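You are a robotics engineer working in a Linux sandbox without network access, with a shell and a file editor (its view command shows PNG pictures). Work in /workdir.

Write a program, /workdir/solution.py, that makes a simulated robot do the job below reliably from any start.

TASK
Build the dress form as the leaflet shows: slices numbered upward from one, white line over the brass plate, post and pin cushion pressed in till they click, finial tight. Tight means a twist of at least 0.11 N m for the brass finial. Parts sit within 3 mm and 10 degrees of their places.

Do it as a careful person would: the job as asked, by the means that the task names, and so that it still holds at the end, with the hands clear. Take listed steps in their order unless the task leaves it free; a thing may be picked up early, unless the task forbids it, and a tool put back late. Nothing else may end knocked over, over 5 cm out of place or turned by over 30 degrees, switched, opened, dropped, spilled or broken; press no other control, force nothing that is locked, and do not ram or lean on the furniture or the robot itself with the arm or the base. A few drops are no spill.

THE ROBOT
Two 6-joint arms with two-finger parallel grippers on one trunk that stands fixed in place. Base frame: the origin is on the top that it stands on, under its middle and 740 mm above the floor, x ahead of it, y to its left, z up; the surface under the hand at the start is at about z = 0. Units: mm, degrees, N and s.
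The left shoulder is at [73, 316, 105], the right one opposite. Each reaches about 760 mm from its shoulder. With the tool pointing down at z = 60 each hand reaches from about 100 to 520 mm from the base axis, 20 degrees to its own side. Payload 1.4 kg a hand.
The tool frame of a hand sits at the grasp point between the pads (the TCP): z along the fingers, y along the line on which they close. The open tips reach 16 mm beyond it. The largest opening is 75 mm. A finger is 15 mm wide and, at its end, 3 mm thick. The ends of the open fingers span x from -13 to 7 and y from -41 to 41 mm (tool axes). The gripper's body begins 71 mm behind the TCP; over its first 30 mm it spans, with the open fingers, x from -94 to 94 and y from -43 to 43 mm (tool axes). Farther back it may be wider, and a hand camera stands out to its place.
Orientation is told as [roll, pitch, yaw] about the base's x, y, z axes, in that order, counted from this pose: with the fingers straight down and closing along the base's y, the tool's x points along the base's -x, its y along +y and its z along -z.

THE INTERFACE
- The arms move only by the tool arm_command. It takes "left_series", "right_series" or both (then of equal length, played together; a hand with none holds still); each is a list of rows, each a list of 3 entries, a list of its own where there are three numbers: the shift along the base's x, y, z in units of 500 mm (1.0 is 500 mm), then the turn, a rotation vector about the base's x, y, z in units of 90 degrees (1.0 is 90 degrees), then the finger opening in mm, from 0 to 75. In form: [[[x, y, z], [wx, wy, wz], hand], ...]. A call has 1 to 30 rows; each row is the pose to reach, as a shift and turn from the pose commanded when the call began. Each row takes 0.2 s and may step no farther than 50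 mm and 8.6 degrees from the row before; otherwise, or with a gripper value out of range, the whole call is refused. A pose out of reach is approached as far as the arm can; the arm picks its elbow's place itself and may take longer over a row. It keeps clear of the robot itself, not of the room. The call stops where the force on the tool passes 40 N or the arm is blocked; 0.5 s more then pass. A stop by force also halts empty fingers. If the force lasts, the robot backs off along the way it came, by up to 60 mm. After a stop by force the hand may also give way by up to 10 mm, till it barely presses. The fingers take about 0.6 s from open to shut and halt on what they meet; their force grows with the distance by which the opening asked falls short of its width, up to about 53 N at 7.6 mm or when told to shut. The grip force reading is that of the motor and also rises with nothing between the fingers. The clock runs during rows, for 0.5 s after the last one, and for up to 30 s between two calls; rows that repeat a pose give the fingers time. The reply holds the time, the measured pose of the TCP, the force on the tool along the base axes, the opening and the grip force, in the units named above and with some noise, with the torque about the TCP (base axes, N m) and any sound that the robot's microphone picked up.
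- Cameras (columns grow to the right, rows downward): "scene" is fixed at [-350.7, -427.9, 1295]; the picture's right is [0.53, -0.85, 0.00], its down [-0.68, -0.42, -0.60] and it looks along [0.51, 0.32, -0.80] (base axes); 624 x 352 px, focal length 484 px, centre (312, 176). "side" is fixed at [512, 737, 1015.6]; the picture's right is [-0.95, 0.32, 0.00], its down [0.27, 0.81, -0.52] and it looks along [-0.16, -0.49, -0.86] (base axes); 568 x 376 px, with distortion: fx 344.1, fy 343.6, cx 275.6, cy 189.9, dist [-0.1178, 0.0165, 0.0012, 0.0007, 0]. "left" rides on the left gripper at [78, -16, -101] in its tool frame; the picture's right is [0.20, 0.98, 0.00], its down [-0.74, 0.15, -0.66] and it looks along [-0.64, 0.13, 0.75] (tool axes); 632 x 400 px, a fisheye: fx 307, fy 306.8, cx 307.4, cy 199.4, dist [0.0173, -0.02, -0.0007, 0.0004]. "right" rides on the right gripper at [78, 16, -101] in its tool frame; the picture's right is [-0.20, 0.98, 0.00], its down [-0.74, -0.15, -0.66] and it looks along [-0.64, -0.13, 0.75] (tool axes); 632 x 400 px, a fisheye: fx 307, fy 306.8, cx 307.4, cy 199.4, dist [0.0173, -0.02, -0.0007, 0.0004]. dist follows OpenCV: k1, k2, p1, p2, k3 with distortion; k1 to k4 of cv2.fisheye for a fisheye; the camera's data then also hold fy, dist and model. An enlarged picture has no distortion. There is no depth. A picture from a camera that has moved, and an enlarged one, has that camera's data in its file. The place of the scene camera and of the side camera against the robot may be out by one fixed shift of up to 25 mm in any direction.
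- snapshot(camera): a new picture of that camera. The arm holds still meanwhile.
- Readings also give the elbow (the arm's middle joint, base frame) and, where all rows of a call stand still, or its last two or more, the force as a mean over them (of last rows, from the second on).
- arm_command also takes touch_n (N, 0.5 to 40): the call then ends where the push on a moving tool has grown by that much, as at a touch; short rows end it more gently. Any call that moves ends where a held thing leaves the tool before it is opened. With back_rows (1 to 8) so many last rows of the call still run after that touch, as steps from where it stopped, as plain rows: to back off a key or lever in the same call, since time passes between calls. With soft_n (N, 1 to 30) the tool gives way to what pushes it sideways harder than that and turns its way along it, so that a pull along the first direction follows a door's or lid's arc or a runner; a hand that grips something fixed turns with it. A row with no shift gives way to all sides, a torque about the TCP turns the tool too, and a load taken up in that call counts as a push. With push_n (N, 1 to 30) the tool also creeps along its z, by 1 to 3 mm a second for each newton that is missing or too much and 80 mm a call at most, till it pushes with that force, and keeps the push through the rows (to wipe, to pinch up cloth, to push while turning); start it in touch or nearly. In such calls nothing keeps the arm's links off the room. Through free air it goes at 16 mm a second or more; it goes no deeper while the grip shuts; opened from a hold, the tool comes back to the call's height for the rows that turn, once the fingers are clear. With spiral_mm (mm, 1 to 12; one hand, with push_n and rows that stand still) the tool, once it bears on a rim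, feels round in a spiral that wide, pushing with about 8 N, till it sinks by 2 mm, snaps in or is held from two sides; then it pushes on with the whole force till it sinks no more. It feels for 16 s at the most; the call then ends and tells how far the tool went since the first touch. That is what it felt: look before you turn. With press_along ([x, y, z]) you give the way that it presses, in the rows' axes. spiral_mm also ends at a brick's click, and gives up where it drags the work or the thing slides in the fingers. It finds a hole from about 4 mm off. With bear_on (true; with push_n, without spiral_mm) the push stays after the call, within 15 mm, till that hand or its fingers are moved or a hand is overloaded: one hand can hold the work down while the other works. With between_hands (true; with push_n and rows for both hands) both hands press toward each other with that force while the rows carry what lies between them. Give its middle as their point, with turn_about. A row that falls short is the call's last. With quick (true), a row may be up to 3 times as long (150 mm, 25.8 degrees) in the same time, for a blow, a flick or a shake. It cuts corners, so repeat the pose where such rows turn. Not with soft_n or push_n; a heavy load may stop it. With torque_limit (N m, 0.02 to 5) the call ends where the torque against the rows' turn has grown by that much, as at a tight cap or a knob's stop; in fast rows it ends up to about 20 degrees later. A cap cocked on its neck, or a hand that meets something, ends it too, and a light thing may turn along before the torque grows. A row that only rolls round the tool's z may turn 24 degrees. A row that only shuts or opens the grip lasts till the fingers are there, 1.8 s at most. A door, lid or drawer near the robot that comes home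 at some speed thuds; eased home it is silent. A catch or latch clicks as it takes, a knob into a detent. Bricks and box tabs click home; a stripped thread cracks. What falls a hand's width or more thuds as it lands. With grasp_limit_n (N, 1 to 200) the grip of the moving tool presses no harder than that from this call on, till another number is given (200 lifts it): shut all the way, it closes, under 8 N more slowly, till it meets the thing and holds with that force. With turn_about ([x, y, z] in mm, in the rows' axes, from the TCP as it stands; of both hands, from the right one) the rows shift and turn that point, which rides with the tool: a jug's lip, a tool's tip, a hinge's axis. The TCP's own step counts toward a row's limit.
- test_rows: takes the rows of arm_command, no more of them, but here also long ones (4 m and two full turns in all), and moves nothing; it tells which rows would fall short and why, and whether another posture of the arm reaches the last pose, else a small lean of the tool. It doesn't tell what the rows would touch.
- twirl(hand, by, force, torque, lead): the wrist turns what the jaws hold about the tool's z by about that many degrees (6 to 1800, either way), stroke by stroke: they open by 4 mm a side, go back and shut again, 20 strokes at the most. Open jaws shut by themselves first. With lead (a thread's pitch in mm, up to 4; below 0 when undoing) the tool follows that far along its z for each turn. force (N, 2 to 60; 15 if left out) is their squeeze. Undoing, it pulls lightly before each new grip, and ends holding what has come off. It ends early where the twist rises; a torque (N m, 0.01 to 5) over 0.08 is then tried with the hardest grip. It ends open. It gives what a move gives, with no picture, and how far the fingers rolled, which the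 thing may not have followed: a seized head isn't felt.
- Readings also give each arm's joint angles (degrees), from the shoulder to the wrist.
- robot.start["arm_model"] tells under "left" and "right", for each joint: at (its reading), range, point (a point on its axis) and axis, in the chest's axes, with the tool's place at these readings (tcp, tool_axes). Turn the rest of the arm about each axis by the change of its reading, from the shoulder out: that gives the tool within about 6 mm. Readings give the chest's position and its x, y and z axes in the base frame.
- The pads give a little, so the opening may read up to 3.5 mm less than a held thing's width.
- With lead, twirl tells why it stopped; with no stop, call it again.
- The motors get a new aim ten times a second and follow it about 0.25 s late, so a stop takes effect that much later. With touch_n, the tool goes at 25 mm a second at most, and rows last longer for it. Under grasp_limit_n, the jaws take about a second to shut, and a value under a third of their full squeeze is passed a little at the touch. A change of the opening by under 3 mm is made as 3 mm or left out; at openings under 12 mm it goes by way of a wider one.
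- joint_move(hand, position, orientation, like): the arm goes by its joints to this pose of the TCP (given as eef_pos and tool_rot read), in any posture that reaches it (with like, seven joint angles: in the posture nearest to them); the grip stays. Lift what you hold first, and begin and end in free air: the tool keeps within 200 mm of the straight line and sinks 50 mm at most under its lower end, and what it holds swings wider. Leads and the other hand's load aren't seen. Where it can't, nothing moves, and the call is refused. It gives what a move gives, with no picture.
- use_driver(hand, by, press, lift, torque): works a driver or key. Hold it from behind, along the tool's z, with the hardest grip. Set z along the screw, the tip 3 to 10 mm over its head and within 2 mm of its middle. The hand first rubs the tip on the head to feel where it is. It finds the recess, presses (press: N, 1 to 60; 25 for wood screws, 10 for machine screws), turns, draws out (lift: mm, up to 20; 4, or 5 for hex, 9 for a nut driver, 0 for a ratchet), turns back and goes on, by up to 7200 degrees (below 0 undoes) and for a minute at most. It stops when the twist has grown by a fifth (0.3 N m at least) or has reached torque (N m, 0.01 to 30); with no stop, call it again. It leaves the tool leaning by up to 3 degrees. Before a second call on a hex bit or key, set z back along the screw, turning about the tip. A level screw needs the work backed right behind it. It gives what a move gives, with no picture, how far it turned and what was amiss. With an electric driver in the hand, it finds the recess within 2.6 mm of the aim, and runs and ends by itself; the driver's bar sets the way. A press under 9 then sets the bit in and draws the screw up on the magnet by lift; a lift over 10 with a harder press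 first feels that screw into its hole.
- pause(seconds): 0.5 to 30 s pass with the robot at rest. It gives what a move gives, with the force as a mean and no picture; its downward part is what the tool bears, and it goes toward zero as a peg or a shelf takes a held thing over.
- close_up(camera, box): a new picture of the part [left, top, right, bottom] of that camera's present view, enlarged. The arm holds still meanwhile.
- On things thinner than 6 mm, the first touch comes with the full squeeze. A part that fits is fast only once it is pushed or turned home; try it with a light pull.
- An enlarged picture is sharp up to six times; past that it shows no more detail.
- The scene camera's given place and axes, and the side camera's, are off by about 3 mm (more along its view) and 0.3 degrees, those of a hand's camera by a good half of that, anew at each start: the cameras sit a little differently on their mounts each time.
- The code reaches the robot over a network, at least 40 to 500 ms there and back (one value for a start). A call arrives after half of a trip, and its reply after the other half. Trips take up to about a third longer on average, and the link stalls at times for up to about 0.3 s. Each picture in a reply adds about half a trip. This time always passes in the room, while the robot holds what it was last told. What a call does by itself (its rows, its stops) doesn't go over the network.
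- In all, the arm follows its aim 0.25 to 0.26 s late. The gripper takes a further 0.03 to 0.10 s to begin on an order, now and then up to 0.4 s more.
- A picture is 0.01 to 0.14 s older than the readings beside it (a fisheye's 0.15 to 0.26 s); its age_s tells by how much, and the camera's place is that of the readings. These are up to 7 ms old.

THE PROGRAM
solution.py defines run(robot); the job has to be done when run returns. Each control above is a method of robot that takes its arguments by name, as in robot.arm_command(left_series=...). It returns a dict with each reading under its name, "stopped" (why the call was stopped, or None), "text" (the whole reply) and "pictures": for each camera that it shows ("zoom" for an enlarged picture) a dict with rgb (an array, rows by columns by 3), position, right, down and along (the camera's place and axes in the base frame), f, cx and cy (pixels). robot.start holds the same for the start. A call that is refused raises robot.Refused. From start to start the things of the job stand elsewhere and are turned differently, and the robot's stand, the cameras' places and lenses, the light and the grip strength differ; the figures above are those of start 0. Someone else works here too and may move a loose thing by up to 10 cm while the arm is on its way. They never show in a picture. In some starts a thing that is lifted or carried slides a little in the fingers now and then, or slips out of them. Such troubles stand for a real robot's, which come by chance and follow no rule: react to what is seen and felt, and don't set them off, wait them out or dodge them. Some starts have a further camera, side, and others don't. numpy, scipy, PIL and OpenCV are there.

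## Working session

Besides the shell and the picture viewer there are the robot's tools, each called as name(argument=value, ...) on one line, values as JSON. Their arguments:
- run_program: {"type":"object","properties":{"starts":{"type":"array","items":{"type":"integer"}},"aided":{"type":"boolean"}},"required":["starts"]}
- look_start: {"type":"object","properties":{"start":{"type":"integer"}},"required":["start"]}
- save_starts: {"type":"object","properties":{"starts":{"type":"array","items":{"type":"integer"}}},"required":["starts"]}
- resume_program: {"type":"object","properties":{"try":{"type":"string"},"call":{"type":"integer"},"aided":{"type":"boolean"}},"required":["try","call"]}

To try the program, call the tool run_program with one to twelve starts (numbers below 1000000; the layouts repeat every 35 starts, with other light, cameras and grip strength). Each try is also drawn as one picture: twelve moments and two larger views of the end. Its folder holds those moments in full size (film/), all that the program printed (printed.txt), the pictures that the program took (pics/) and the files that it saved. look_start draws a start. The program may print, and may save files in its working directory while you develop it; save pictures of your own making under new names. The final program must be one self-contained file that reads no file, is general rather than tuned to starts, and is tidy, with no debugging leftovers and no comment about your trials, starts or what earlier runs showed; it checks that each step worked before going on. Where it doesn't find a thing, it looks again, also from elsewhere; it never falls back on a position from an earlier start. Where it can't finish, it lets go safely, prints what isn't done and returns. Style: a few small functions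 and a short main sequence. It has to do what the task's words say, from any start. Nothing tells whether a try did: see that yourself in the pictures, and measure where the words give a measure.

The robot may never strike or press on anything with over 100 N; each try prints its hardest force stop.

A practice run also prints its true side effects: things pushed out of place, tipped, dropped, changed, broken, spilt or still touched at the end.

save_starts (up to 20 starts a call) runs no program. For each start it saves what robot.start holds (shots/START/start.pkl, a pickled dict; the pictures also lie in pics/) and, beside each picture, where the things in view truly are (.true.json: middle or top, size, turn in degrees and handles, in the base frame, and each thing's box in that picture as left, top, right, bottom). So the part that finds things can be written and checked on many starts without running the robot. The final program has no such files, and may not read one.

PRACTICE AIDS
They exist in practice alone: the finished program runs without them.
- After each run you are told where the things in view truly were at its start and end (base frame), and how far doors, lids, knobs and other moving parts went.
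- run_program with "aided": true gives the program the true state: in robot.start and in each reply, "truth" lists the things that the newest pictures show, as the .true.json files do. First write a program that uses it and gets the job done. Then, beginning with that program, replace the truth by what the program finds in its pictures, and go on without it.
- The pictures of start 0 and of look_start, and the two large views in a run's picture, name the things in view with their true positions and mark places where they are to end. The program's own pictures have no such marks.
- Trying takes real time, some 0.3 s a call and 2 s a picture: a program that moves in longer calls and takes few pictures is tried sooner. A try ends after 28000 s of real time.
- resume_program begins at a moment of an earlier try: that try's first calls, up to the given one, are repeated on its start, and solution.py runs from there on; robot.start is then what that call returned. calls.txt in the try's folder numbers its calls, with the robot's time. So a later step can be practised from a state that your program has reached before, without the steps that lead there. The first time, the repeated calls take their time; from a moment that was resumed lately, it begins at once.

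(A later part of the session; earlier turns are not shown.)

```bash
cd /workdir && cat src/d_cal.py src/e_fit.py src/f_things.py src/g_bench.py
```

```text
# ---------------------------------------------------------------- calibration

def features(picture):
    grey = cv2.cvtColor(picture.rgb, cv2.COLOR_RGB2GRAY)
    mask = cv2.erode(picture.free.astype(np.uint8), np.ones((11, 11), np.uint8))
    spots, looks = cv2.SIFT_create(1200, contrastThreshold=0.015, enable_precise_upscale=True).detectAndCompute(grey, mask)
    if len(spots) < 8:
        return np.zeros((0, 3)), np.zeros((0, 128), np.float32)
    return picture.rays([spot.pt for spot in spots]), np.sqrt(looks / looks.sum(1, keepdims=True))


def matches(one, other):
    """Index pairs of features that look alike and fit one relative camera pose."""
    if min(len(one[0]), len(other[0])) < 12:
        return []
    alike = one[1] @ other[1].T
    second, best = np.sqrt(np.maximum(0, 2 - 2 * np.partition(alike, -2, 1)[:, -2:])).T
    pairs = np.stack([np.arange(len(alike)), alike.argmax(1)], 1)[best < 0.75 * second]
    if len(pairs) < 12:
        return []
    a, b = one[0][pairs[:, 0]], other[0][pairs[:, 1]]
    _, good = cv2.findEssentialMat(a[:, :2] / a[:, 2:], b[:, :2] / b[:, 2:], np.eye(3), cv2.RANSAC, 0.99, 0.004, 120)
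    return pairs[good[:, 0] > 0] if good is not None and good.sum() >= 12 else []


def crossing(eyes, rays):
    """The point nearest to some rays."""
    across = np.eye(3) - rays[:, :, None] * rays[:, None, :]
    return np.linalg.solve(across.sum(0) + 1e-6 * np.eye(3), np.einsum("nij,nj->i", across, eyes))


def tracks(pictures):
    """Points seen in several pictures, and their sightings as picture index, point index and ray."""
    found = [features(picture) for picture in pictures]
    group = {}
    for i, j in itertools.combinations(range(len(pictures)), 2):
        for a, b in matches(found[i], found[j]):
            joined = group.get((i, a), {(i, a)}) | group.get((j, b), {(j, b)})
            if len({index for index, _ in joined}) == len(joined):
                group.update({member: joined for member in joined})
    points, sightings = [], []
    for members in sorted({tuple(sorted(members)) for members in group.values() if len(members) > 2}):
        eyes = np.array([pictures[i].eye for i, _ in members])
        rays = np.array([pictures[i].pose[:3, :3] @ found[i][0][k] for i, k in members])
        point = crossing(eyes, rays)
        agree = (unit(point - eyes) * rays).sum(1) > np.cos(0.16)
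        if agree.sum() > 2 and norm(point - eyes).min() > 90:
            sightings += [(i, len(points), *found[i][0][k]) for (i, k), ok in zip(members, agree) if ok]
            points.append(point)
    if len(points) < 60:
        raise Failed("too few landmarks to calibrate the arms")
    sightings = np.array(sightings)
    return np.array(points), sightings[:, 0].astype(int), sightings[:, 1].astype(int), sightings[:, 2:]


def camera_slopes(arm, q, errors):
    """A camera's pose and how it shifts and turns with each of the arm's errors."""
    poses = np.array([arm.true_pose(q, e) @ arm.mount(e) for e in np.vstack([errors, errors + 0.01 * np.eye(len(errors))])])
    return poses[0], np.hstack([poses[1:, :3, 3] - poses[0, :3, 3], rotvec(poses[1:] @ inv(poses[0]))]).T / 0.01


def calibrate(arms, pictures):
    """Finds the joint offsets and camera mounts that make the pictures agree. Returns well seen points."""
    points, shot, point, rays = tracks(pictures)
    first = unit(np.cross(rays, [0, 1, 0]))
    sideways = np.stack([first, np.cross(rays, first)], 1) * pictures[0].focal[0]
    owner = [[arm.name for arm in arms].index(picture.hand) for picture in pictures]
    joints = [arms[k].read_joints(p.read_pose @ inv(arms[k].given_mount)) for k, p in zip(owner, pictures)]
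    count, size = len(pictures), len(ERROR_SPREAD)
    shared = size * len(arms)
    spread = np.concatenate([np.tile(ERROR_SPREAD, len(arms)), np.full(6 * count, 0.14)])
    values = np.zeros(len(spread))
    for step in range(18):
        poses, slopes = np.zeros((count, 4, 4)), np.zeros((count, 6, len(values)))
        for i, k in enumerate(owner):
            errors, play = slice(size * k, size * (k + 1)), slice(shared + 6 * i, shared + 6 * i + 6)
            poses[i], slopes[i, :, errors] = camera_slopes(arms[k], joints[i] + values[play], values[errors])
            slopes[i, :, play] = slopes[i, :, errors][:, OFFSET]
        away = points[point] - poses[shot, :3, 3]
        across = np.einsum("nij,nkj->nik", sideways, poses[shot, :3, :3]) / norm(away)[:, None, None]
        miss = np.einsum("nij,nj->ni", across, away)
        by_point = across - miss[:, :, None] * away[:, None] / norm(away)[:, None, None] ** 2
        by_camera = np.concatenate([-by_point, np.radians(np.cross(by_point, away[:, None]))], 2)
        weight = 4 / (1 + (norm(miss) / max(0.7, 20 * 0.65 ** step)) ** 2)
        camera_step, point_step = bundle_step(by_camera, by_point, miss, weight, shot, point,
                                              slopes.reshape(6 * count, -1), values, spread)
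        values, points = values + camera_step, points + point_step
    for k, arm in enumerate(arms):
        arm.errors = values[size * k:size * (k + 1)]
    for picture, pose, k in zip(pictures, poses, owner):
        picture.pose, picture.mount, picture._free = pose, arms[k].mount(), None
    good = norm(miss) < 1.0
    if min(good[np.array(owner)[shot] == k].sum() for k in range(len(arms))) < 150:
        raise Failed("the pictures do not agree well enough to calibrate the arms")
    firmness = np.zeros((len(points), 3, 3))
    np.add.at(firmness, point[good], np.einsum("nij,nik->njk", by_point, by_point)[good])
    return points[(np.bincount(point[good], minlength=len(points)) > 2) & (np.linalg.eigvalsh(firmness)[:, 0] > 0.02)]


def bundle_step(by_camera, by_point, miss, weight, shot, point, slopes, values, spread):
    """One Gauss-Newton step for the calibration values and the points."""
    cameras, count = len(slopes) // 6, point.max() + 1
    both = np.concatenate([by_camera, by_point], 2)
    square = np.einsum("n,nij,nik->njk", weight, both, both)
    pull = np.einsum("n,nij,ni->nj", weight, both, miss)
    cc, pp, cp = np.zeros((cameras, cameras, 6, 6)), np.zeros((count, 3, 3)), np.zeros((cameras, count, 6, 3))
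    c, p = np.zeros((cameras, 6)), np.zeros((count, 3))
    for total, index, part in ((cc, (shot, shot), square[:, :6, :6]), (pp, point, square[:, 6:, 6:]),
                               (cp, (shot, point), square[:, :6, 6:]), (c, shot, pull[:, :6]), (p, point, pull[:, 6:])):
        np.add.at(total, index, part)
    loose = np.linalg.inv(pp + 1e-5 * np.eye(3))
    cc, coupled, cp = (m.transpose(0, 2, 1, 3).reshape(6 * cameras, -1) for m in (cc, cp @ loose, cp))
    matrix = slopes.T @ (cc - coupled @ cp.T) @ slopes + np.diag(spread ** -2.0)
    step = -np.linalg.solve(matrix, slopes.T @ (c.ravel() - coupled @ p.ravel()) + values / spread ** 2)
    return step, -np.einsum("nij,nj->ni", loose, p + (cp.T @ (slopes @ step)).reshape(-1, 3))


# azimuth, distance and height of the hand; its azimuth against that, tilt and spin
INNER_VIEWS = [(-55, 250, 160, 0, 6, -60), (-50, 350, 150, 0, 8, 90), (-45, 400, 190, 10, 18, 0),
               (-40, 170, 160, 0, 6, 0), (-35, 200, 160, 0, 6, -85), (-25, 350, 150, 0, 10, 0),
               (-20, 280, 290, 10, 40, 0), (-15, 290, 165, -60, 22, -20), (-5, 330, 150, 0, 7, -95),
               (0, 300, 290, -25, 44, 0), (-5, 280, 165, 50, 22, 20), (0, 340, 150, 0, 9, 0), (0, 150, 160, 0, 7, 0)]
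OUTER_VIEWS = [(20, 330, 150, 0, 9, 0), (40, 170, 160, 0, 6, 0), (50, 350, 150, 0, 8, 95), (50, 420, 190, 0, 20, 0),
               (75, 420, 170, 0, 14, 0), (80, 380, 150, 0, 10, -90), (80, 200, 160, 0, 6, 0), (95, 170, 150, 0, 6, 60)]


def view_poses(arm, views):
    return [tool(arm.foot + distance * toward(arm.side * azimuth) + UP * height,
                 arm.side * (azimuth + off), tilt, arm.side * spin)
            for azimuth, distance, height, off, tilt, spin in views]


# ---------------------------------------------------------------- fitting known shapes to pictures
# A shape is a table of samples: point, tangent (zero on a smooth wall), the normals of the two faces
# that meet there, and 1 or -1 where the left side is known to be brighter or darker.

def edge(corners, normal=UP, other=None, bright=0, step=2.0):
    """Samples along straight lines."""
    corners, rows = np.array(corners, float), []
    for a, b in zip(corners, corners[1:]):
        count = max(2, int(norm(b - a) / step))
        rows += [[*(a + (b - a) * (i + 0.5) / count), *unit(b - a), *normal, *(normal if other is None else other), bright]
                 for i in range(count)]
    return np.array(rows)


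def patch(xs, ys, z, bright, step=1.5):
    """The rim of a rectangle that is brighter or darker than the face it lies on."""
    return edge([(xs[i], ys[j], z) for i, j in ((0, 0), (1, 0), (1, 1), (0, 1), (0, 0))], bright=bright, step=step)


def oval(z, front, back=None, side=None, power=2.0):
    """A level, counter-clockwise outline around the z axis."""
    x, y, _ = toward(np.arange(0.0, 360, 5)).T
    sizes = np.where(x > 0, front, back or front), side or front
    radius = (np.abs(x) ** power + np.abs(y) ** power) ** (-1 / power)
    return np.stack([x * radius * sizes[0], y * radius * sizes[1], 0 * x + z], 1)


def along(outline):
    return unit(np.roll(outline, -1, -2) - np.roll(outline, 1, -2))


def rim(outline, normal, other, bright=0):
    every = max(1, round(1.5 / norm(outline[1] - outline[0])))
    columns = np.broadcast_arrays(outline, along(outline), normal, other)
    return np.hstack([*columns, np.full((len(outline), 1), bright)])[::every]


def loft(outlines):
    """Samples of the solid between outlines, given from the bottom up."""
    rings = np.array(outlines)
    walls = unit(np.cross(along(rings[:-1] + rings[1:]), rings[1:] - rings[:-1]))
    faces = [-UP, *walls, UP]
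    rows = [rim(ring, below, above) for ring, below, above in zip(rings, faces, faces[1:])
            if np.mean(np.sum(below * above, -1)) < 0.8]
    for low, high, wall in zip(rings, rings[1:], walls):
        count = int(norm(high - low).mean() / 1.5) + 1
        rows += [np.hstack([low + (high - low) * (i + 0.5) / count, 0 * wall, wall, wall, 0 * wall[:, :1]])
                 for i in range(count)]
    return np.concatenate(rows)


def in_sight(shape, eye, discs):
    """The samples that show as an edge from the eye, with their tangents; discs (z, radius) may hide them."""
    points, tangents, normal, other = np.split(shape[:, :12], 4, 1)
    view = unit(eye - points)
    facing = np.maximum(np.sum(normal * view, 1), np.sum(other * view, 1))
    smooth = ~tangents.any(1)
    seen = np.where(smooth, np.abs(facing) < 0.045, facing > 0.04)
    for z, radius in discs:
        way = (z - points[:, 2]) / (view[:, 2] + 1e-9)
        seen &= (way < 0.1) | (norm((points + way[:, None] * view)[:, :2]) > radius)
    across = unit(np.where(smooth[:, None], normal, np.cross(view, tangents)))
    return points[seen], across[seen], np.cross(across, view)[seen], shape[seen, 12]


def edge_offsets(model, pose, picture, reach):
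    """Where the picture has each edge of the model: points, directions across, offsets (mm), and clarity."""
    points, across, ahead, bright = in_sight(model.shape, apply(inv(pose), picture.eye), model.discs)
    points, across, ahead = apply(pose, points), across @ pose[:3, :3].T, ahead @ pose[:3, :3].T
    pixels = picture.project(np.array([points, points + across, points + ahead]))
    keep = picture.shows(pixels[0])
    if keep.sum() < 8:
        return np.zeros((0, 3)), np.zeros((0, 3)), np.zeros(0), np.zeros(0)
    at, by_across, by_ahead = pixels[0, keep], pixels[1, keep] - pixels[0, keep], pixels[2, keep] - pixels[0, keep]
    scale = np.median(norm(by_across))
    step = max(reach / 10, 0.35 / scale)
    offsets = np.arange(-12, 13) * step
    line = at[:, None] + offsets[:, None] * by_across[:, None]
    image = picture.smoothed(step * scale)
    colours = np.mean([picture.colours(line + side * by_ahead[:, None], image) for side in (-0.6, 0, 0.6)], 0)
    change = colours[:, 2:] - colours[:, :-2]
    strength = np.where(bright[keep, None], bright[keep, None] * change.sum(2) / 1.7, norm(change)).clip(0)
    strength *= picture.shows(line[:, 1:-1]) * max(1, 1 / (step * scale))
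    rows = np.arange(len(at))
    best = 1 + (np.sqrt(strength) * np.exp(-(offsets[1:-1] / (12 * step)) ** 2))[:, 1:-1].argmax(1)
    before, peak, after = (strength[rows, best + i] for i in (-1, 0, 1))
    between_steps = np.clip((after - before) / np.maximum(2 * (2 * peak - before - after), 1e-6), -1, 1)
    clarity = peak ** 2 / (peak ** 2 + 0.08 ** 2) * (peak >= np.maximum(before, after))
    return points[keep], across[keep], offsets[best + 1] + between_steps * step, clarity


@dataclass
class Guess:
    """A rough pose of a model. spread tells how far it may be out: shifts along and turns about the pivot's axes."""
    model: object
    pose: np.ndarray
    pictures: list
    spread: tuple
    pivot: np.ndarray = None

    def __post_init__(self):
        self.pivot = frame(at=self.pose[:3, 3]) if self.pivot is None else self.pivot

    def centre(self, pose):
        return (pose @ inv(self.pose) @ self.pivot)[:3, 3]

    def gone(self, pose):
        return np.concatenate([self.centre(pose) - self.pivot[:3, 3], rotvec(pose @ inv(self.pose))])

    @property
    def firmness(self):
        axes = block_diag(self.pivot[:3, :3], self.pivot[:3, :3])
        return axes * np.array(self.spread, float) ** -2.0 @ axes.T


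def fit_together(guesses, starts, play, reach):
    """Moves models onto their edges in the same views, each of which may be out by its play (mm).

    Returns the poses and, for each model, the share of its edges that are met.
    """
    poses, shifts, views = list(starts), np.zeros((len(play), 3)), 6 * len(guesses)
    firmness = block_diag(*(guess.firmness for guess in guesses), np.diag(np.repeat(play, 3) ** -2.0))
    grain = min(norm(guesses[0].pivot[:3, 3] - picture.eye) / picture.focal[0] for picture in guesses[0].pictures)
    for span in np.geomspace(reach, min(reach, 1.0), 4).repeat(2):
        rows, centres = [], [guess.centre(pose) for guess, pose in zip(guesses, poses)]
        for k, (guess, pose) in enumerate(zip(guesses, poses)):
            for i, picture in enumerate(guess.pictures):
                points, across, offsets, clarity = edge_offsets(guess.model, shifted(pose, shifts[i]), picture, span)
                slopes = np.zeros((len(points), len(firmness)))
                slopes[:, 6 * k:6 * k + 6] = np.hstack([across, np.radians(np.cross(points - centres[k], across))])
                slopes[:, views + 3 * i:views + 3 * i + 3] = across
                rows.append((slopes, offsets, clarity, np.full(len(points), k)))
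        slopes, offsets, clarity, owner = map(np.concatenate, zip(*rows))
        gone = np.concatenate([guess.gone(pose) for guess, pose in zip(guesses, poses)] + [shifts.ravel()])
        step, width = np.zeros(len(firmness)), max(span / 4, grain / 2)
        for scale in (2 * width, width, width, width):
            weight = clarity / (1 + ((offsets - slopes @ step) / scale) ** 2) ** 2 / (9 * width ** 2)
            step = np.linalg.solve(slopes.T * weight @ slopes + firmness, slopes.T @ (weight * offsets) - firmness @ gone)
        poses = [shifted(turned(pose, by[3:], centre), by[:3]) for pose, centre, by in zip(poses, centres, step[:views].reshape(-1, 6))]
        shifts += step[views:].reshape(-1, 3)
    met = clarity * np.exp(-((offsets - slopes @ step) / max(0.6, 1.2 * grain)) ** 2)
    return poses, [float(met[owner == k].sum() / max(20, np.sum(owner == k))) for k in range(len(guesses))]


def likely_shifts(guess, count):
    """The shifts within a guess's spread that lay most of the model's edges on edges of the pictures."""
    step = max(1.0, max(guess.spread[:3]) / 6)
    grid = np.stack(np.meshgrid(*(np.arange(-int(2.2 * s / step), int(2.2 * s / step) + 1) * step for s in guess.spread[:3]),
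                                indexing="ij"), -1)
    moves, total, seen = grid.reshape(-1, 3) @ guess.pivot[:3, :3].T, 0.0, 0.0
    for picture in guess.pictures:
        points, across, ahead, _ = in_sight(guess.model.shape, apply(inv(guess.pose), picture.eye), guess.model.discs)
        at, beside = (picture.project(apply(guess.pose, p)) for p in (points, points + ahead))
        keep = np.flatnonzero(picture.shows(at))
        keep = keep[::len(keep) // 150 + 1]
        if len(keep) > 8:
            points, angle = apply(guess.pose, points[keep]), np.radians(2 * heading(beside - at)[keep])
            slopes = picture.project(points + np.eye(3)[:, None]) - at[keep]
            lines = picture.colours(at[keep] + np.tensordot(moves, slopes, 1), picture.lines(step * np.median(norm(slopes).max(0))))
            total, seen = total + lines[..., 0] @ np.cos(angle) + lines[..., 1] @ np.sin(angle), seen + len(keep)
    merit = np.reshape(total / max(seen, 1) - 0.01 * norm(grid / guess.spread[:3]).ravel() ** 2, grid.shape[:3])
    peaks = np.flatnonzero(merit == ndimage.maximum_filter(merit, 5))
    return moves[peaks[np.argsort(-merit.ravel()[peaks])[:count]]]


def locate(*guesses, enough=0.6, reach=2.5):
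    """The best pose of a model near any of some guesses, and the share of its edges that are met there."""
    best, score, merit = guesses[0].pose, 0.0, -1.0
    for guess in guesses:
        play = [0.7 if len(guess.pictures) > 1 else 0.01] * len(guess.pictures)
        for by in likely_shifts(guess, 2):
            (pose,), (met,) = fit_together([guess], [shifted(guess.pose, by)], play, reach)
            doubt = 0.005 * guess.gone(pose) @ guess.firmness @ guess.gone(pose) + 0.03 * (guess is not guesses[0])
            if met - doubt > merit:
                best, score, merit = pose, met, met - doubt
        if score > enough:
            break
    return best, score


# ---------------------------------------------------------------- the kit
# A part's origin is on its axis, in its bottom face; a slice's x runs along its white line.
# The base's origin is on the socket's axis, on top of the plate; the brass plate lies toward its -x.

SECTIONS = [(23, 27, 40), (25, 29, 42), (25, 29, 42), (24.5, 26.5, 39.5), (23, 22, 35), (21, 19, 30), (22, 19, 30.5),
            (25, 21, 33), (32, 22, 36), (30, 23, 38), (23, 23, 41), (17.5, 19, 42), (15.5, 16.5, 26)]
SLICE, PLATE, SOCKET, POST, SHOULDER_AT, BOARD = 13.0, 10.0, 23.0, 258.0, 243.2, 8.0
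PIN = np.array([0.0, -56.0, 0.0])


@dataclass(eq=False)
class Thing:
    name: str
    shape: np.ndarray                 # edge samples
    solid: np.ndarray                 # points on its surface
    waist: float = 0.0                # the height at which it is pinched
    depth: float = 0.0                # how far the fingertips may reach below that
    seat: np.ndarray = None           # its place in the base's frame
    discs: list = field(default_factory=list)
    number: int = 0
    pose: np.ndarray = None
    mounted: bool = False

    @property
    def height(self):
        return self.solid[:, 2].max()

    @property
    def points(self):
        return apply(self.pose, self.solid)

    @property
    def middle(self):
        return apply(self.pose, UP * self.height / 2)

    @property
    def radius(self):
        return norm(self.solid - UP * self.height / 2).max()


def skin(outlines):
    return np.concatenate([outline[::3] for outline in outlines])


def label_of(number):
    """Middle and half size of a slice's label."""
    return np.array([0, -(SECTIONS[number][2] + 6) / 2, SLICE]), 7.57 if number == 12 else 9.07


def body_slice(number):
    outlines = [oval(z, *SECTIONS[k], power=2.3) for z, k in ((0, number - 1), (SLICE, number))]
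    (_, y, _), half = label_of(number)
    front = SECTIONS[number][0] - 0.5
    marks = [patch((-5.27, 5.27), (-5.27, 5.27), SLICE, -1), patch((-half, half), (y - half, y + half), SLICE, 1),
             edge([(front, 2.13, SLICE), (7.35, 2.13, SLICE), (7.35, -2.13, SLICE), (front, -2.13, SLICE)], bright=1)]
    return Thing(f"slice {number}", np.concatenate([loft(outlines), *marks]), skin(outlines), 7, 6.2,
                 flat(UP * (SOCKET + 39 + SLICE * (number - 1)), 180), number=number)


def turned_part(name, profile, waist, depth, seat, hole=True, discs=()):
    outlines = [oval(z, radius) for radius, z in profile]
    bore = [rim(oval(profile[-1][1] - 0.8, 7.5), UP, UP, -1)] if hole else []
    return Thing(name, np.concatenate([loft(outlines), *bore]), skin(outlines[::1 + len(outlines) // 8]),
                 waist, depth, frame(at=seat), list(discs))


def dome(radius, z, height):
    return [(radius * np.cos(a), z + height * np.sin(a)) for a in np.radians(np.arange(5, 90, 5))]


def square_loft(profile, long_step=2.0):
    """The edges of a square column whose half width and height follow a profile."""
    rows, turns = [], rot(np.arange(4)[:, None] * UP * 90)
    faces = [-UP, *(unit(np.array([z - y, 0, a - b])) for (a, y), (b, z) in zip(profile, profile[1:])), UP]
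    for turn, next_turn in zip(turns, np.roll(turns, -1, 0)):
        for (a, y), (b, z), face in zip(profile, profile[1:], faces[1:]):
            rows.append(edge([turn @ (a, a, y), turn @ (b, b, z)], turn @ face, next_turn @ face, step=long_step))
        for (a, z), below, above in zip(profile, faces, faces[1:]):
            rows.append(edge([turn @ (a, -a, z), turn @ (a, a, z)], turn @ below, turn @ above, step=1.0))
    return np.concatenate(rows)


def square_post():
    tip = loft([oval(z, radius) for radius, z in ((2.8, SHOULDER_AT + 4), (2.8, POST - 1.6), (1.8, POST))])
    shape = [square_loft([(3.7, 0), (5, 1.3), (5, SHOULDER_AT), (3.1, SHOULDER_AT + 2.9)], 3.0), tip[tip[:, 2] > SHOULDER_AT + 4]]
    solid = np.concatenate([filled(box((-5, 5), (-5, 5), (0, SHOULDER_AT)), 11), [UP * POST]])
    return Thing("post", np.concatenate(shape), solid, 125, 9, frame())


def base_plate():
    corners = [(35, 55), (-35, 55), (-35, -55), (35, -55)]
    outline = np.concatenate([(x, y, 0) + 25 * toward(90 * k + np.arange(0.0, 91, 15)) for k, (x, y) in enumerate(corners)])
    pin = loft([oval(z, radius)[::3] + PIN for radius, z in ((3.9, 0), (3.9, 10.5), (2.9, 11.5))])
    shape = [square_loft([(15.9, 0), (15.9, SOCKET)]), patch((-5.1, 5.1), (-5.1, 5.1), SOCKET, -1, 0.8),
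             patch((-50.7, -32.6), (-27.9, 27.9), 0.3, 1), pin]
    return Thing("base", np.concatenate(shape), outline, 15, 10, frame())


def kit():
    """The loose things, in the leaflet's order."""
    top = SOCKET + 39 + 12 * SLICE
    cushion = turned_part("pin cushion", [(18, 0), (18, 14), *dome(18.2, 14, 15.6)], 8, 7, PIN, hole=False)
    cushion.shape = np.concatenate([cushion.shape, rim(oval(14, 18.1), oval(0, 1), oval(0, 1))])
    return [cushion,
            square_post(),
            turned_part("collar", [(15, 0.6), (15, 8.2), (14.2, 9)], 5, 4.2, UP * SOCKET),
            turned_part("stem", [(13, 0), (15, 4), (15, 25), (22, 25.01), (22, 30)], 27.5, 9, UP * (SOCKET + 9),
                        discs=[(25, 21.9)]),
            *map(body_slice, range(1, 13)),
            turned_part("neck", [(14, 0.8), (14, 17), (13, 18)], 10, 8, UP * top),
            turned_part("neck ring", [(16, 0.8), (16, 6.5), (14.5, 8)], 4.5, 3.7, UP * (top + 18)),
            turned_part("finial", [(12, 0), (12, 17), *dome(12, 17, 12.5)], 11, 7, UP * (top + 26), hole=False)]


# ---------------------------------------------------------------- the table

class Bench:
    """What is known of the table: its floor, what stands on it for good, the kit and the arms."""

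    def __init__(self, robot):
        self.arms = [Arm(robot, "left"), Arm(robot, "right")]
        self.base, self.parts = base_plate(), kit()
        self.cushion, self.post, self.finial = self.parts[0], self.parts[1], self.parts[-1]
        self.floor = Ground()
        self.fixed = Ground(40 + 2 * np.maximum(0, Ground.PLACES[..., 0] - 480))

    def other(self, arm):
        return self.arms[arm is self.arms[0]]

    def things(self, *without):
        """Heights of the robot's own stand, of the fixed things and of the parts that are not in a hand."""
        ground = self.fixed.with_points(np.array([[0, 0, 900.0]]), 38).with_points(np.array([[0, 0, 130.0]]), 62)
        for arm in self.arms:
            ground = ground.with_points(np.array([arm.foot + UP * 110]), 40)
            ground = ground.with_solid(arm.foot + box((-52, 52), (-117, 117), (0, 26)).reshape(-1, 3))
        if self.base.pose is not None and self.base not in without:
            ground = ground.with_solid(apply(self.base.pose, box((-16, 16), (-16, 16), (0, SOCKET)).reshape(-1, 3)))
        for part in self.parts:
            if part.pose is not None and part not in without and all(part is not arm.load for arm in self.arms):
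                ground = ground.with_solid(part.points)
        return ground

    def room(self, arm, *without, alone=False):
        other, ground = self.other(arm), self.things(*without)
        if not alone:
            ground = ground.with_points(other.body(other.joints[None], other.hand_points(75.0))[0][0], 16)
        return Room(arm, self.floor if self.base.pose is None else self.floor.with_solid(self.base.points), ground)

    def move(self, arm, pose):
        """Takes an arm to a pose; the other one makes way where it has to."""
        other = self.other(arm)
        if not other.load and self.room(arm).margin(pose, arm.gap) < self.room(arm, alone=True).margin(pose, arm.gap):
            self.park(other)
        try:
            travel(self.room(arm), pose)
        except Failed as failure:
            if other.load or "stopped" in str(failure):
                raise
            self.park(other)
            travel(self.room(arm), pose)

    def park(self, arm):
        travel(self.room(arm), tool(arm.foot + 120 * toward(arm.side * 30) + UP * 170, arm.side * 30, 15))

    def set_base(self, pose):
        self.base.pose = pose
        for part in self.parts:
            if part.mounted:
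                part.pose = pose @ part.seat
```

```bash
cd /workdir && cat src/i_handle.py src/j_job.py; cat dev/trace.py dev/w0.py dev/e2.py dev/resume0.py dev/old_survey.txt
```

```text
# ---------------------------------------------------------------- taking and leaving things

def pinch(point, azimuth, tilt, depth):
    """The hand's pose that has a point between its pads, with the fingertips at most so far below it."""
    sine, cosine = np.sin(np.radians(tilt)), max(0.1, np.cos(np.radians(tilt)))
    toward_edge = np.clip(tilt / 8, -4, 4) if depth < 8 else 0
    beyond = np.clip((depth - (7 - abs(toward_edge)) * abs(sine)) / cosine, 2, 10)
    return tool(point, azimuth, tilt) @ frame(at=(-toward_edge, 0, beyond - 16))


def hover(hand, by=60.0):
    """The hand's pose drawn up and back from a grasp."""
    return shifted(hand, by * unit(UP - hand[..., :3, 2]))


def grasps(part):
    """Poses of the hand on a part, in the part's frame."""
    if part.name == "post":
        ways = itertools.product([UP * z for z in (95, 110, 125, 140)], range(0, 360, 90), [*range(-100, -55, 5), *range(60, 105, 5)])
    elif part.number:
        middle = (part.solid.min(0) + part.solid.max(0)) / 2 * [1, 0, 0]
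        ways = itertools.product([middle + UP * (part.waist + up) for up in (0, 3)],
                                 (90, -90) if np.ptp(part.solid[:, 1]) > 67 else (90, -90, 0, 180), range(-30, 55, 5))
    else:
        tilts = range(-30, 55, 5) if lean(part.pose) < 45 else range(-130, 135, 10)
        ways = itertools.product([UP * (part.waist + up) for up in (0, 2)], range(0, 360, 15), tilts)
    return np.array([pinch(*way, part.depth) for way in ways])


def width(part, grasp):
    return np.ptp(apply(inv(grasp), part.solid)[..., 1], axis=-1)


def opening(part, grasp):
    return float(min(75, np.max(width(part, grasp)) + 12))


def strain(arm, poses):
    """Grows as poses come near the ends of the arm's joints."""
    q = arm.joints_for(poses)
    return np.nan_to_num((np.clip(1 - np.minimum(q - JOINT_LOW, JOINT_HIGH - q) / 15, 0, 1) ** 2).sum(-1), nan=9)


def grasp_costs(room, part, hands, choices):
    """How awkward it is to take or leave a part with each of these poses of the hand; inf where it is barred."""
    margin = np.full(len(hands), -1.0)
    widths = np.round(width(part, choices))
    for size in np.unique(widths):
        same = widths == size
        margin[same] = room.margin(hands[same], opening(part, choices[same]))
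        for by in (20, 60):
            same &= margin > 0
            if same.any():
                margin[same] = np.minimum(margin[same], room.margin(hover(hands[same], by), opening(part, choices[same])))
    askew = np.abs(hands[:, 2, 1])
    return np.where(margin > 0, 8 / np.maximum(margin, 1) + strain(room.arm, hands) + 3 * askew ** 2, np.inf)


def preference(part, choices, tilt):
    """Dislike of grasps for leaning otherwise than wished and for pinching a part away from its waist."""
    leaning = np.degrees(np.arctan2(-choices[:, 2, 0], -choices[:, 2, 2]))
    if part.name == "post":
        return np.abs(choices[:, 2, 3] + 6 * choices[:, 2, 2] - part.waist) / 30 + np.abs(np.abs(leaning) - 65) / 20
    shallow = apply(choices, [(7, 0, 16), (-7, 0, 16)])[..., 2].min(1) - part.waist + part.depth
    return np.abs(leaning - tilt) / 15 + np.clip(shallow, 0, 3) * (part.depth < 8) + 0.7 * (width(part, choices) > 59)


def refit(part, pose, picture):
    """The pose of a part that lies near a pose, and how well it is seen there."""
    if part.name == "post":
        return locate(Guess(part, pose, [picture], (4, 2, 2, 1, 1, 0.5), pose @ frame(at=UP * part.waist)))
    spread = (5, 5, 1.5, 2, 2, 5) if part.number or lean(pose) > 45 else (5, 5, 1.5, 2, 2, 0.1)
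    return locate(Guess(part, pose, [picture], spread))


def take(bench, arm, part, grasp):
    """Looks at a part from close by, grasps it and lifts it."""
    arm.grip(opening(part, grasp))
    bench.move(arm, hover(part.pose @ grasp))
    arm.settle(hover(part.pose @ grasp), within=2)
    picture = arm.close_up(part.middle, part.radius + 12)
    pose, score = refit(part, part.pose, picture)
    trace("look", picture, part=part.name, pose=pose, score=score, was=part.pose)
    if score < 0.3:
        raise Failed(f"the {part.name} is not where it was")
    part.pose = pose
    hand = pose @ grasp
    arm.settle(hover(hand, 20))
    arm.line(hand, step=6, rest=1)
    arm.settle(hand, within=1, tries=2)
    trace("at", arm, off=(inv(hand) @ arm.pose)[:3, 3])
    gap = arm.grip(0, 200 if part.name in ("pin cushion", "post", "finial") else 30)
    trace("gripped", arm, want=width(part, grasp))
    if not -6 < gap - width(part, grasp) < 3:
        raise Failed(f"the fingers missed the {part.name}")
    arm.load, arm.held = part, inv(arm.pose) @ pose
    arm.held[1, 3] = inv(grasp)[1, 3]
    if arm.line(hover(hand), rest=1):
        raise Failed(f"the {part.name} did not come along")
    check_held(arm)


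def held_guess(arm, pictures, pitch=0.0):
    """Where the load is if it has turned by a pitch between the pads."""
    pads = arm.pose @ frame(at=UP * 10)
    spread = (2.5, 0.7, 2.5, 1.5, 3, 1.5) if arm.load.name != "post" else (2, 0.5, 2, 0.7, 2, 0.7)
    return Guess(arm.load, arm.pose @ turned(arm.held, [0, pitch, 0], UP * 10), pictures, spread, pads)


def check_held(arm):
    """Measures how the hand holds its load."""
    part, hand = arm.load, arm.pose
    picture = arm.close_up(hand[:3, 3], min(part.radius + 8, 60))
    pose, score = locate(*(held_guess(arm, [picture], pitch) for pitch in (0, 8, -8, 16, -16)))
    trace("held", picture, part=part.name, pose=pose, score=score, was=hand @ arm.held)
    if score < 0.3:
        raise Failed(f"the {part.name} is not in the fingers as it should be")
    arm.held = inv(hand) @ pose


def release(arm):
    """Opens the fingers and draws the hand back from what it held."""
    part, hand = arm.load, arm.pose
    part.pose, arm.load = hand @ arm.held, None
    arm.grip(opening(part, inv(arm.held)))
    arm.aim = arm.reading
    arm.line(hover(hand), step=10, rest=1)


def put(bench, arm, pose):
    """Sets the load down on the table."""
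    part, hand = arm.load, pose @ inv(arm.held)
    bench.move(arm, hover(hand))
    check_held(arm)
    hand = pose @ inv(arm.held)
    arm.settle(hover(hand, 15), within=1.5)
    arm.line(shifted(hand, -1.5 * UP), step=4, rest=1)
    trace("put", arm, off=(inv(hand) @ arm.pose)[:3, 3])
    release(arm)
    picture = arm.close_up(part.middle, part.radius + 12)
    part.pose, score = refit(part, pose, picture)
    trace("look", picture, part=part.name, pose=part.pose, score=score, was=pose)


def free_spots(bench, part):
    """Level places on the table with room for a part, and how much room each has."""
    floor = bench.floor.with_solid(bench.base.points).heights
    step = cv2.morphologyEx(floor, cv2.MORPH_GRADIENT, np.ones((3, 3))) > 2
    taken = bench.things(part).with_solid(bench.base.points).heights > 0
    level, room = (cv2.distanceTransform((~mask).astype(np.uint8), cv2.DIST_L2, 5)[::8, ::8] * Ground.CELL for mask in (step, taken))
    good = (level > part.radius + 4) & (room > part.radius + 12) & (Ground.PLACES[::8, ::8, 0] > 90)
    return np.dstack([Ground.PLACES, floor])[::8, ::8][good], room[good] - part.radius


def restage(bench, part, builder, wanted):
    """Moves a part to where the building arm can take it by one of the wanted grasps, or at least toward there."""
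    choices, rooms = grasps(part), {arm: bench.room(arm, part, alone=True) for arm in bench.arms}
    costs = {arm: grasp_costs(rooms[arm], part, part.pose @ choices, choices) + preference(part, choices, 15) for arm in bench.arms}
    picks = [(cost[i], arm, choices[i]) for arm, cost in costs.items() for i in np.argsort(cost)[:25] if np.isfinite(cost[i])]
    if not picks:
        raise Failed(f"no way to grasp the {part.name}")
    spots, room = free_spots(bench, part)
    away = norm((spots - builder.foot)[:, :2])
    order = np.abs(away - 340) / 150 + 40 / np.minimum(room, 80) + norm(spots - part.middle) / 400
    facing = heading(-wanted[0][:3, 0])
    plans = []
    for k in np.argsort(order)[:400]:
        if sum(cost < 50 for cost, *_ in plans) > 60:
            break
        for off in (0, 35, -35, 70, -70, 180):
            pose = flat(spots[k], heading(spots[k] - builder.foot) + off - facing)
            ways = [(cost, arm, grasp) for cost, arm, grasp in picks if arm.reaches([pose @ grasp, hover(pose @ grasp)])]
            after = min(50, grasp_costs(rooms[builder], part, pose @ wanted, wanted).min()) if ways else 50
            for cost, arm, grasp in sorted(ways, key=lambda way: way[0])[:3]:
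                cost += grasp_costs(rooms[arm], part, (pose @ grasp)[None], grasp[None])[0]
                plans += [(cost + after + order[k] + abs(off) / 70, arm, grasp, pose)] if np.isfinite(cost) else []
    if not plans:
        raise Failed(f"no place for the {part.name}")
    _, arm, grasp, pose = min(plans, key=lambda plan: plan[0])
    trace("restage", arm, part=part.name, to=pose[:3, 3], cost=_)
    take(bench, arm, part, grasp)
    put(bench, arm, pose)


# ---------------------------------------------------------------- the job

def builder_of(bench):
    return min(bench.arms, key=lambda arm: norm(bench.base.pose[:3, 3] - arm.foot))


def watch(bench, arm, point, hand):
    """Brings the other arm's camera to where it sees a point from beside the working hand."""
    other = bench.other(arm)
    body = arm.body(arm.joints_for(np.array([hand, hover(hand)]), margin=-1), arm.hand_points(75.0))[0].reshape(-1, 3)
    room = Room(other, bench.floor, bench.things().with_points(body, 25))
    ways = np.array(list(itertools.product(range(-130, 131, 10), range(0, 50, 10), (170, 220, 280, 350, 430))), float)
    eyes = other.mount()[:3, 3] + ways[:, 2:] * unit(np.array([-1.0, 0, 1]))
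    poses = np.array([tool(point, azimuth, tilt) for azimuth, tilt, _ in ways]) @ frame(at=-eyes)
    sights = unit(apply(poses, other.mount()[None, :3, 3])[:, 0] - point)
    far = body[norm(body - point) > 60][::3] - point
    hidden = (unit(far) @ sights.T > np.cos(0.2)).any(0)
    cost = ways[:, 2] / 120 + 2 * (1 - np.abs(sights @ hand[:3, 1])) + 3 * np.abs(sights[:, 2] - 0.35) + 5 * hidden + strain(other, poses)
    cost[room.margin(poses, 75.0) < 14] = np.inf
    if not np.isfinite(cost).any():
        raise Failed("no place to watch from")
    other.grip(75)
    bench.move(other, poses[cost.argmin()])


def hand_hulls(arm):
    return [apply(arm.pose, filled(solid, 20)) for solid in arm.hand_solids(float(arm.value("finger_gap")))]


def align(bench, arm, target, place, watched):
    """Holds the load at a place in the base's frame, as the cameras see it against the target."""
    part, other, error = arm.load, bench.other(arm), (99, 99)
    for _ in range(5):
        arm.settle(bench.base.pose @ place @ inv(arm.held), within=0.4)
        hand, middle = arm.pose, (bench.base.pose @ place)[:3, 3]
        pictures = [arm.close_up(hand[:3, 3] if part is bench.post else middle - 10 * UP, 50)]
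        if watched:
            pictures.append(other.close_up(middle - 10 * UP, 55).without(hand_hulls(arm), 2))
        behind = [picture.without([apply(hand @ arm.held, part.solid)], 2) for picture in pictures]
        aim = Guess(target, bench.base.pose @ target.seat, behind, (3, 3, 1.5, 0.1, 0.1, 0.3), frame(at=middle))
        starts = [locate(held_guess(arm, pictures))[0], locate(aim)[0]]
        (pose, found), scores = fit_together([held_guess(arm, pictures), aim], starts, [0.01, 3][:len(pictures)], 3.5)
        trace("align", pictures[0], part=part.name, pose=pose, score=scores[0], was=hand @ arm.held, target=(target.name, found, scores[1]), **({"side": pictures[1]} if watched else {}))
        if min(scores) < 0.3:
            raise Failed(f"the {part.name} and the {target.name} are not seen as they should be")
        arm.held = inv(hand) @ pose
        bench.set_base(flat((found @ inv(target.seat))[:3, 3], heading(found[:3, 0])))
        error = apart(pose, bench.base.pose @ place)
        trace("error", arm, error=(inv(bench.base.pose @ place) @ pose)[:3, 3], turn=rotvec(inv(bench.base.pose @ place) @ pose))
        if error[0] < 1.2 and error[1] < 1.5:
            return
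    if error[0] > 2 or error[1] > 2.5:
        raise Failed(f"the {part.name} cannot be held steady over its place")


def sink(arm, start, depth, step=3.0, steer=False, most=4.0):
    """Lowers the hand straight down from a pose till it is so deep or bears on something. Returns how deep it got."""
    idle = arm.value("wrist_force")[2]
    for _ in range(int(depth / step) + 6):
        done = start[2, 3] - arm.pose[2, 3]
        if done > depth - 0.7 or arm.value("wrist_force")[2] - idle > most:
            break
        here = arm.true_pose(arm.read_joints(arm.aim))
        goal = shifted(start, -UP * min(depth, done + step))
        arm.aim = arm.reading if steer else shifted(arm.aim, UP * (arm.pose - here)[2, 3])
        stopped = arm.line(goal, step=5)
        trace("sink", arm, goal=(start - goal)[2, 3], off=(arm.pose - goal)[:3, 3], turn=rotvec(arm.pose @ inv(goal)))
        if stopped:
            break
    return start[2, 3] - arm.pose[2, 3]


def press_home(arm):
    """Presses down ever harder till it clicks."""
    arm.aim, arm.sounds, origin = arm.reading, "", arm.joints
    for force in range(6, 37, 5):
        stopped = arm.press(origin, force)
        heard = arm.sounds
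        trace("press", arm, force=force, text=" / ".join(l for l in arm.reply["text"].splitlines() if not l.startswith(("left_", "right_", "chest", "t:"))))
        if stopped or "click" in heard:
            break
    if not stopped:
        arm.press(origin, 1)
    arm.aim = arm.reading
    return "click" in heard


def look_at_base(bench, arm):
    picture = arm.close_up(bench.base.pose[:3, 3], 65).without([part.points for part in bench.parts if part.mounted])
    pose, score = locate(Guess(bench.base, bench.base.pose, [picture], (6, 6, 1.5, 0.2, 0.2, 3)))
    trace("base", picture, part="base", pose=pose, score=score, was=bench.base.pose)
    if score < 0.4:
        raise Failed("the base is not where it was")
    bench.set_base(pose)


def turn_base(bench):
    """Turns the base so that the arm can hold slices by their narrow way at the top of the post."""
    arm, base = builder_of(bench), bench.base
    by = wrap(heading(base.pose[:3, 3] - arm.foot) - heading(base.pose[:3, 1]), 180)
    if abs(by) < 20:
        return
    by -= 8 * np.sign(by)
    choices = np.array([pinch(UP * base.waist, azimuth, tilt, base.depth) for azimuth in range(0, 360, 90) for tilt in (0, 10, 20)])
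    room = bench.room(arm, base, alone=True)
    sweep = np.array([turned(base.pose, UP * angle, base.pose[:3, 3]) @ choices for angle in np.linspace(0, by, 8)])
    cost = np.where(room.margin(np.concatenate([sweep, hover(sweep)]), 50) > 0, 0, np.inf).max(0) + strain(arm, sweep.reshape(-1, 4, 4)).reshape(8, -1).max(0)
    grasp = choices[cost.argmin()]
    arm.grip(50)
    bench.move(arm, hover(base.pose @ grasp))
    look_at_base(bench, arm)
    arm.settle(hover(base.pose @ grasp, 25))
    arm.line(base.pose @ grasp, step=6, rest=1)
    arm.grip(0, 40)
    hand = arm.pose
    arm.play(arm.joints_for(np.array([turned(hand, UP * angle, base.pose[:3, 3]) for angle in np.linspace(0, by, 20)])), rest=1)
    moved = arm.pose @ inv(hand) @ base.pose
    bench.set_base(flat([*moved[:2, 3], base.pose[2, 3]], heading(moved[:3, 0])))
    arm.grip(50)
    arm.line(hover(arm.pose), rest=1)
    look_at_base(bench, arm)


def places_for(part, height):
    """A part's poses over its seat that are all the same to it, in the base's frame."""
    turns = [0] if part.number else range(0, 360, 90 if part.name == "post" else 15)
    return np.array([frame(at=UP * (height - part.seat[2, 3])) @ part.seat @ flat((0, 0, 0), turn) for turn in turns])


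def entry_height(bench, part):
    """Height of a part's bottom, in the base's frame, as it comes to what it goes on."""
    return {bench.cushion: 11.5, bench.post: SOCKET}.get(part, POST)


def placing_costs(bench, room, part, choices):
    """For each grasp and each of the part's equal places: how awkward it is to bring the part there."""
    places = bench.base.pose @ places_for(part, entry_height(bench, part))
    hands = places[None] @ choices[:, None]
    costs = sum(strain(room.arm, shifted(hands, UP * up).reshape(-1, 4, 4)) for up in (18, -12)).reshape(hands.shape[:2])
    costs += np.abs(wrap(heading(-hands[..., :3, 0]) - heading(places[0, :3, 3] - room.arm.foot))) / 90
    for i in range(len(choices)):
        for k in np.argsort(costs[i])[:4]:
            if costs[i, k] < 9 and room.margin([shifted(hands[i, k], UP * up) for up in (18, -8)], opening(part, choices[i])).min() >= 4:
                costs[i, np.arange(len(places)) != k] = np.inf
                break
        else:
            costs[i] = np.inf
    return costs


def fetch(bench, part):
    """Gets a part into the building arm's hand, held so that it can be mounted."""
    arm = builder_of(bench)
    for _ in range(4):
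        choices, room = grasps(part), bench.room(arm, part, alone=True)
        costs = placing_costs(bench, room, part, choices).min(1) + preference(part, choices, 10 if part is bench.cushion else 40)
        choices, costs = choices[np.isfinite(costs)], costs[np.isfinite(costs)]
        if not len(choices):
            raise Failed(f"the {part.name} cannot be brought to its place")
        total = costs + grasp_costs(room, part, part.pose @ choices, choices)
        if total.min() < costs.min() + 6:
            trace("fetch", arm, part=part.name, cost=(total.min(), costs.min()), tilt=lean(choices[total.argmin()] @ np.diag([1, -1, -1, 1])))
            take(bench, arm, part, choices[total.argmin()])
            return arm
        restage(bench, part, arm, choices[np.argsort(costs)[:1]])
    raise Failed(f"the {part.name} cannot be grasped the right way")


def bring(bench, part, above=5.0):
    """Fetches a part and holds it right over what it goes on. Returns the arm and its pose as the part enters."""
    arm, entry = fetch(bench, part), entry_height(bench, part)
    costs = placing_costs(bench, bench.room(arm, part, alone=True), part, inv(arm.held)[None])[0]
    if not np.isfinite(costs).any():
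        raise Failed(f"the {part.name} sits badly in the fingers")
    place = places_for(part, entry + above)[costs.argmin()]
    hand, watched = bench.base.pose @ place @ inv(arm.held), bool(part.number) or part in (bench.post, bench.finial)
    if watched:
        watch(bench, arm, apply(bench.base.pose, place[:3, 3]), hand)
    bench.move(arm, shifted(hand, UP * 14))
    check_held(arm)
    align(bench, arm, bench.post if entry == POST else bench.base, place, watched)
    return arm, shifted(bench.base.pose @ place @ inv(arm.held), -UP * above)


def mount_cushion(bench):
    arm, entry = bring(bench, bench.cushion)
    sink(arm, entry, 0, steer=True)
    sink(arm, entry, 11.5)
    clicked = press_home(arm)
    release(arm)
    bench.cushion.mounted = True
    look_at_base(bench, arm)


def mount_post(bench):
    post = bench.post
    arm, entry = bring(bench, post, 9)
    sink(arm, entry, 0, steer=True)
    sink(arm, entry, SOCKET)
    release(arm)
    post.pose = bench.base.pose @ frame(at=UP * 4)
    radial = heading(post.pose[:3, 3] - arm.foot)
    choices = np.array([pinch(UP * (POST - below), azimuth, tilt, 9) for azimuth in range(0, 360, 90) for tilt in (10, 15, 20, 25) for below in (55, 65)])
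    hands = post.pose @ choices
    cost = strain(arm, hands) + strain(arm, backed(hands, 30)) + np.abs(choices[:, 2, 2] + 1) * 10 + np.abs(wrap(heading(-hands[:, :3, 0]) - radial)) / 30
    hand = hands[cost.argmin()]
    trace("top", arm, hand=hand[:3, 3], cost=cost.min(), tilt=lean(hand @ np.diag([1, -1, -1, 1])))
    arm.grip(40)
    before = shifted(hand, -55 * toward(heading(-hand[:3, 0])) - 20 * UP)
    bench.move(arm, before)
    arm.settle(before)
    picture = arm.close_up(apply(post.pose, UP * 230), 45)
    pose, score = locate(Guess(post, post.pose, [picture], (4, 4, 5, 0.3, 0.3, 0.5), post.pose @ frame(at=UP * 230)))
    trace("top", picture, part="post", pose=pose, score=score, was=post.pose)
    hand = pose @ choices[cost.argmin()]
    arm.line(hand, step=6, rest=1)
    arm.settle(hand)
    arm.grip(0)
    press_home(arm)
    arm.grip(40)
    arm.line(before, rest=1)
    picture = arm.close_up(apply(post.pose, UP * 230), 45)
    pose, score = locate(Guess(post, post.pose, [picture], (4, 4, 5, 0.3, 0.3, 0.5), post.pose @ frame(at=UP * 230)))
    trace("top", picture, part="post", pose=pose, score=score, was=bench.base.pose)
    post.mounted = True
    bench.set_base(bench.base.pose)


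def backed(hand, by):
    return shifted(hand, -by * hand[..., :3, 2])


def mount_on_post(bench, part):
    arm, entry = bring(bench, part)
    room = bench.room(arm, *(other for other in bench.parts if other is not bench.post))
    depths = np.arange(POST - part.seat[2, 3] - 1, 0, -3.0)[::-1]
    clear = room.margin(shifted(entry, -UP * depths[:, None]), opening(part, inv(arm.held))) >= 4
    depth = depths[np.logical_and.accumulate(clear)].max()
    sink(arm, entry, min(depth, 10), step=4, steer=True)
    got = sink(arm, entry, min(depth, 30))
    if got > 26:
        sink(arm, entry, depth, step=12)
    release(arm)
    part.mounted = True
    bench.set_base(bench.base.pose)
    picture = arm.close_up(part.middle, 60)
    pose, score = locate(Guess(part, part.pose, [picture.without([bench.post.points[bench.post.points[:, 2] > part.middle[2]]])], (1.5, 1.5, 3, 1, 1, 2)))
    trace("seat", picture, part=part.name, pose=pose, score=score, was=part.pose)
LOG = []
OUT = open("trace.txt", "w")


def trace(tag, what, **more):
    import pickle
    np.set_printoptions(suppress=True, precision=1, linewidth=250)
    if isinstance(what, Picture):
        strip = lambda p: {**p.__dict__, "_free": None, "_smoothed": {}, "mask": np.packbits(p.free)}
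        if "side" in more:
            more["side"] = strip(more["side"])
        with open("log.pkl", "ab") as f:
            pickle.dump((tag, strip(what), more), f)
        line = f"#{len(LOG)} {tag} {more.get('part')} score {more.get('score', 0):.2f}"
        LOG.append(tag)
        if "pose" in more:
            line += f" at {more['pose'][:3, 3]} lean {lean(more['pose']):.0f}"
        if "was" in more:
            line += f" moved {(more['pose'] - more['was'])[:3, 3]} {rotvec(more['pose'] @ inv(more['was']))}"
        if "target" in more:
            line += f" | {more['target'][0]} {more['target'][1][:3, 3]} {more['target'][2]:.2f}"
    elif isinstance(what, Arm):
        line = f"{tag} {what.name} t={what.reply.get('t')} {what.pose[:3, 3]} F{what.value('wrist_force')} gap {what.value('finger_gap')} " + " ".join(
            f"{k}={np.round(v, 1) if not isinstance(v, str) else v}" for k, v in more.items()) + " " + what.sounds[-80:]
    else:
        line = f"{tag} {what} {more}"
    print(line, file=OUT, flush=True)


def resumed(robot, k=0):
    import pickle, glob
    start, _ = pickle.load(open(sorted(glob.glob(f"/workdir/runs/*_start{k}/survey.pkl"))[0], "rb"))
    now, robot.start = robot.start, start
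    bench = Bench(robot)
    for arm, e in zip(bench.arms, pickle.load(open(f"/workdir/data/cal{k}.pkl", "rb"))[0]):
        arm.errors, arm.reply = e, now
        arm.aim = arm.reading
    B = flat((331.5, 130.5, 10), -1.5)
    bench.base.pose = B
    for ys in ((110, 400), (-400, -110)):
        bench.floor = bench.floor.with_solid(apply(B, box((-112, 186), ys, (-10, -2)).reshape(-1, 3)))
    X, Y, _ = np.moveaxis(apply(inv(B), np.dstack([Ground.PLACES, np.zeros(Ground.SHAPE)])), -1, 0)
    bench.fixed = Ground(np.clip(1.7 * (X - 192), 0, 300) * (abs(Y) < 212) + 900 * (X > 385) + 900 * (Y < -800) + 45 * (abs(Y) > 510))
    P = {5: (445, 570, 0, -64), 8: (382, 480, 8, 179), 4: (378, 384, 8, -1), 2: (340, 260, 8, -10), 10: (150, 184, 0, -176), 12: (460, 108, 0, 21),
         7: (138, 60, 0, 13), 3: (368, -30, 8, -1), 9: (365, -126, 8, -1), 1: (245, -78, 8, 53), 11: (258, -217, 8, 179), 6: (505, -152, 8, 160)}
    other = {"pin cushion": flat((252.5, 385, 8)), "collar": flat((585, 378, 0)), "stem": flat((596, -310, 0)), "neck": frame(rot([23, 0, 0]), (317, -276, 7.6)),
             "neck ring": flat((468, 330, 8)), "finial": flat((462, -218, 8)), "post": frame(rot([0, 0, -1.5]) @ rot([90, 0, 0]), (509, 508, 24))}
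    for part in bench.parts:
        part.pose = other[part.name] if not part.number else flat(P[part.number][:3], P[part.number][3] - 90)
    return bench


def run(robot):
    bench = resumed(robot)
    turn_base(bench)
    mount_cushion(bench)
    mount_post(bench)
    for part in bench.parts[2:6]:
        mount_on_post(bench, part)
def resumed(robot, k=0):
    import pickle, glob
    start, _ = pickle.load(open(sorted(glob.glob(f"/workdir/runs/*_start{k}/survey.pkl"))[0], "rb"))
    now, robot.start = robot.start, start
    arms = [Arm(robot, "left"), Arm(robot, "right")]
    for arm, e in zip(arms, pickle.load(open(f"/workdir/data/cal{k}.pkl", "rb"))[0]):
        arm.errors, arm.reply = e, now
        arm.aim = arm.reading
    return arms


def robot_ground(ground, other):
    """The ground with the trunk, the arms' feet and the other arm on it."""
    ground = ground.with_points(np.array([[0, 0, 900.0]]), 38).with_points(np.array([[0, 0, 130.0]]), 62)
    feet = np.array([other.foot, other.foot * [1, -1, 1]])
    ground = ground.with_points(feet + UP * 110, 44).with_points(feet + UP * 12 - [25, 0, 0], 62)
    return ground.with_points(other.body_points(other.joints[None], other.hand_points(75.0))[0], 20)


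def survey(arm, poses, ground):
    pictures = []
    for pose in poses:
        travel(arm, pose, ground)
        pictures.append(arm.snapshot())
    return pictures
```

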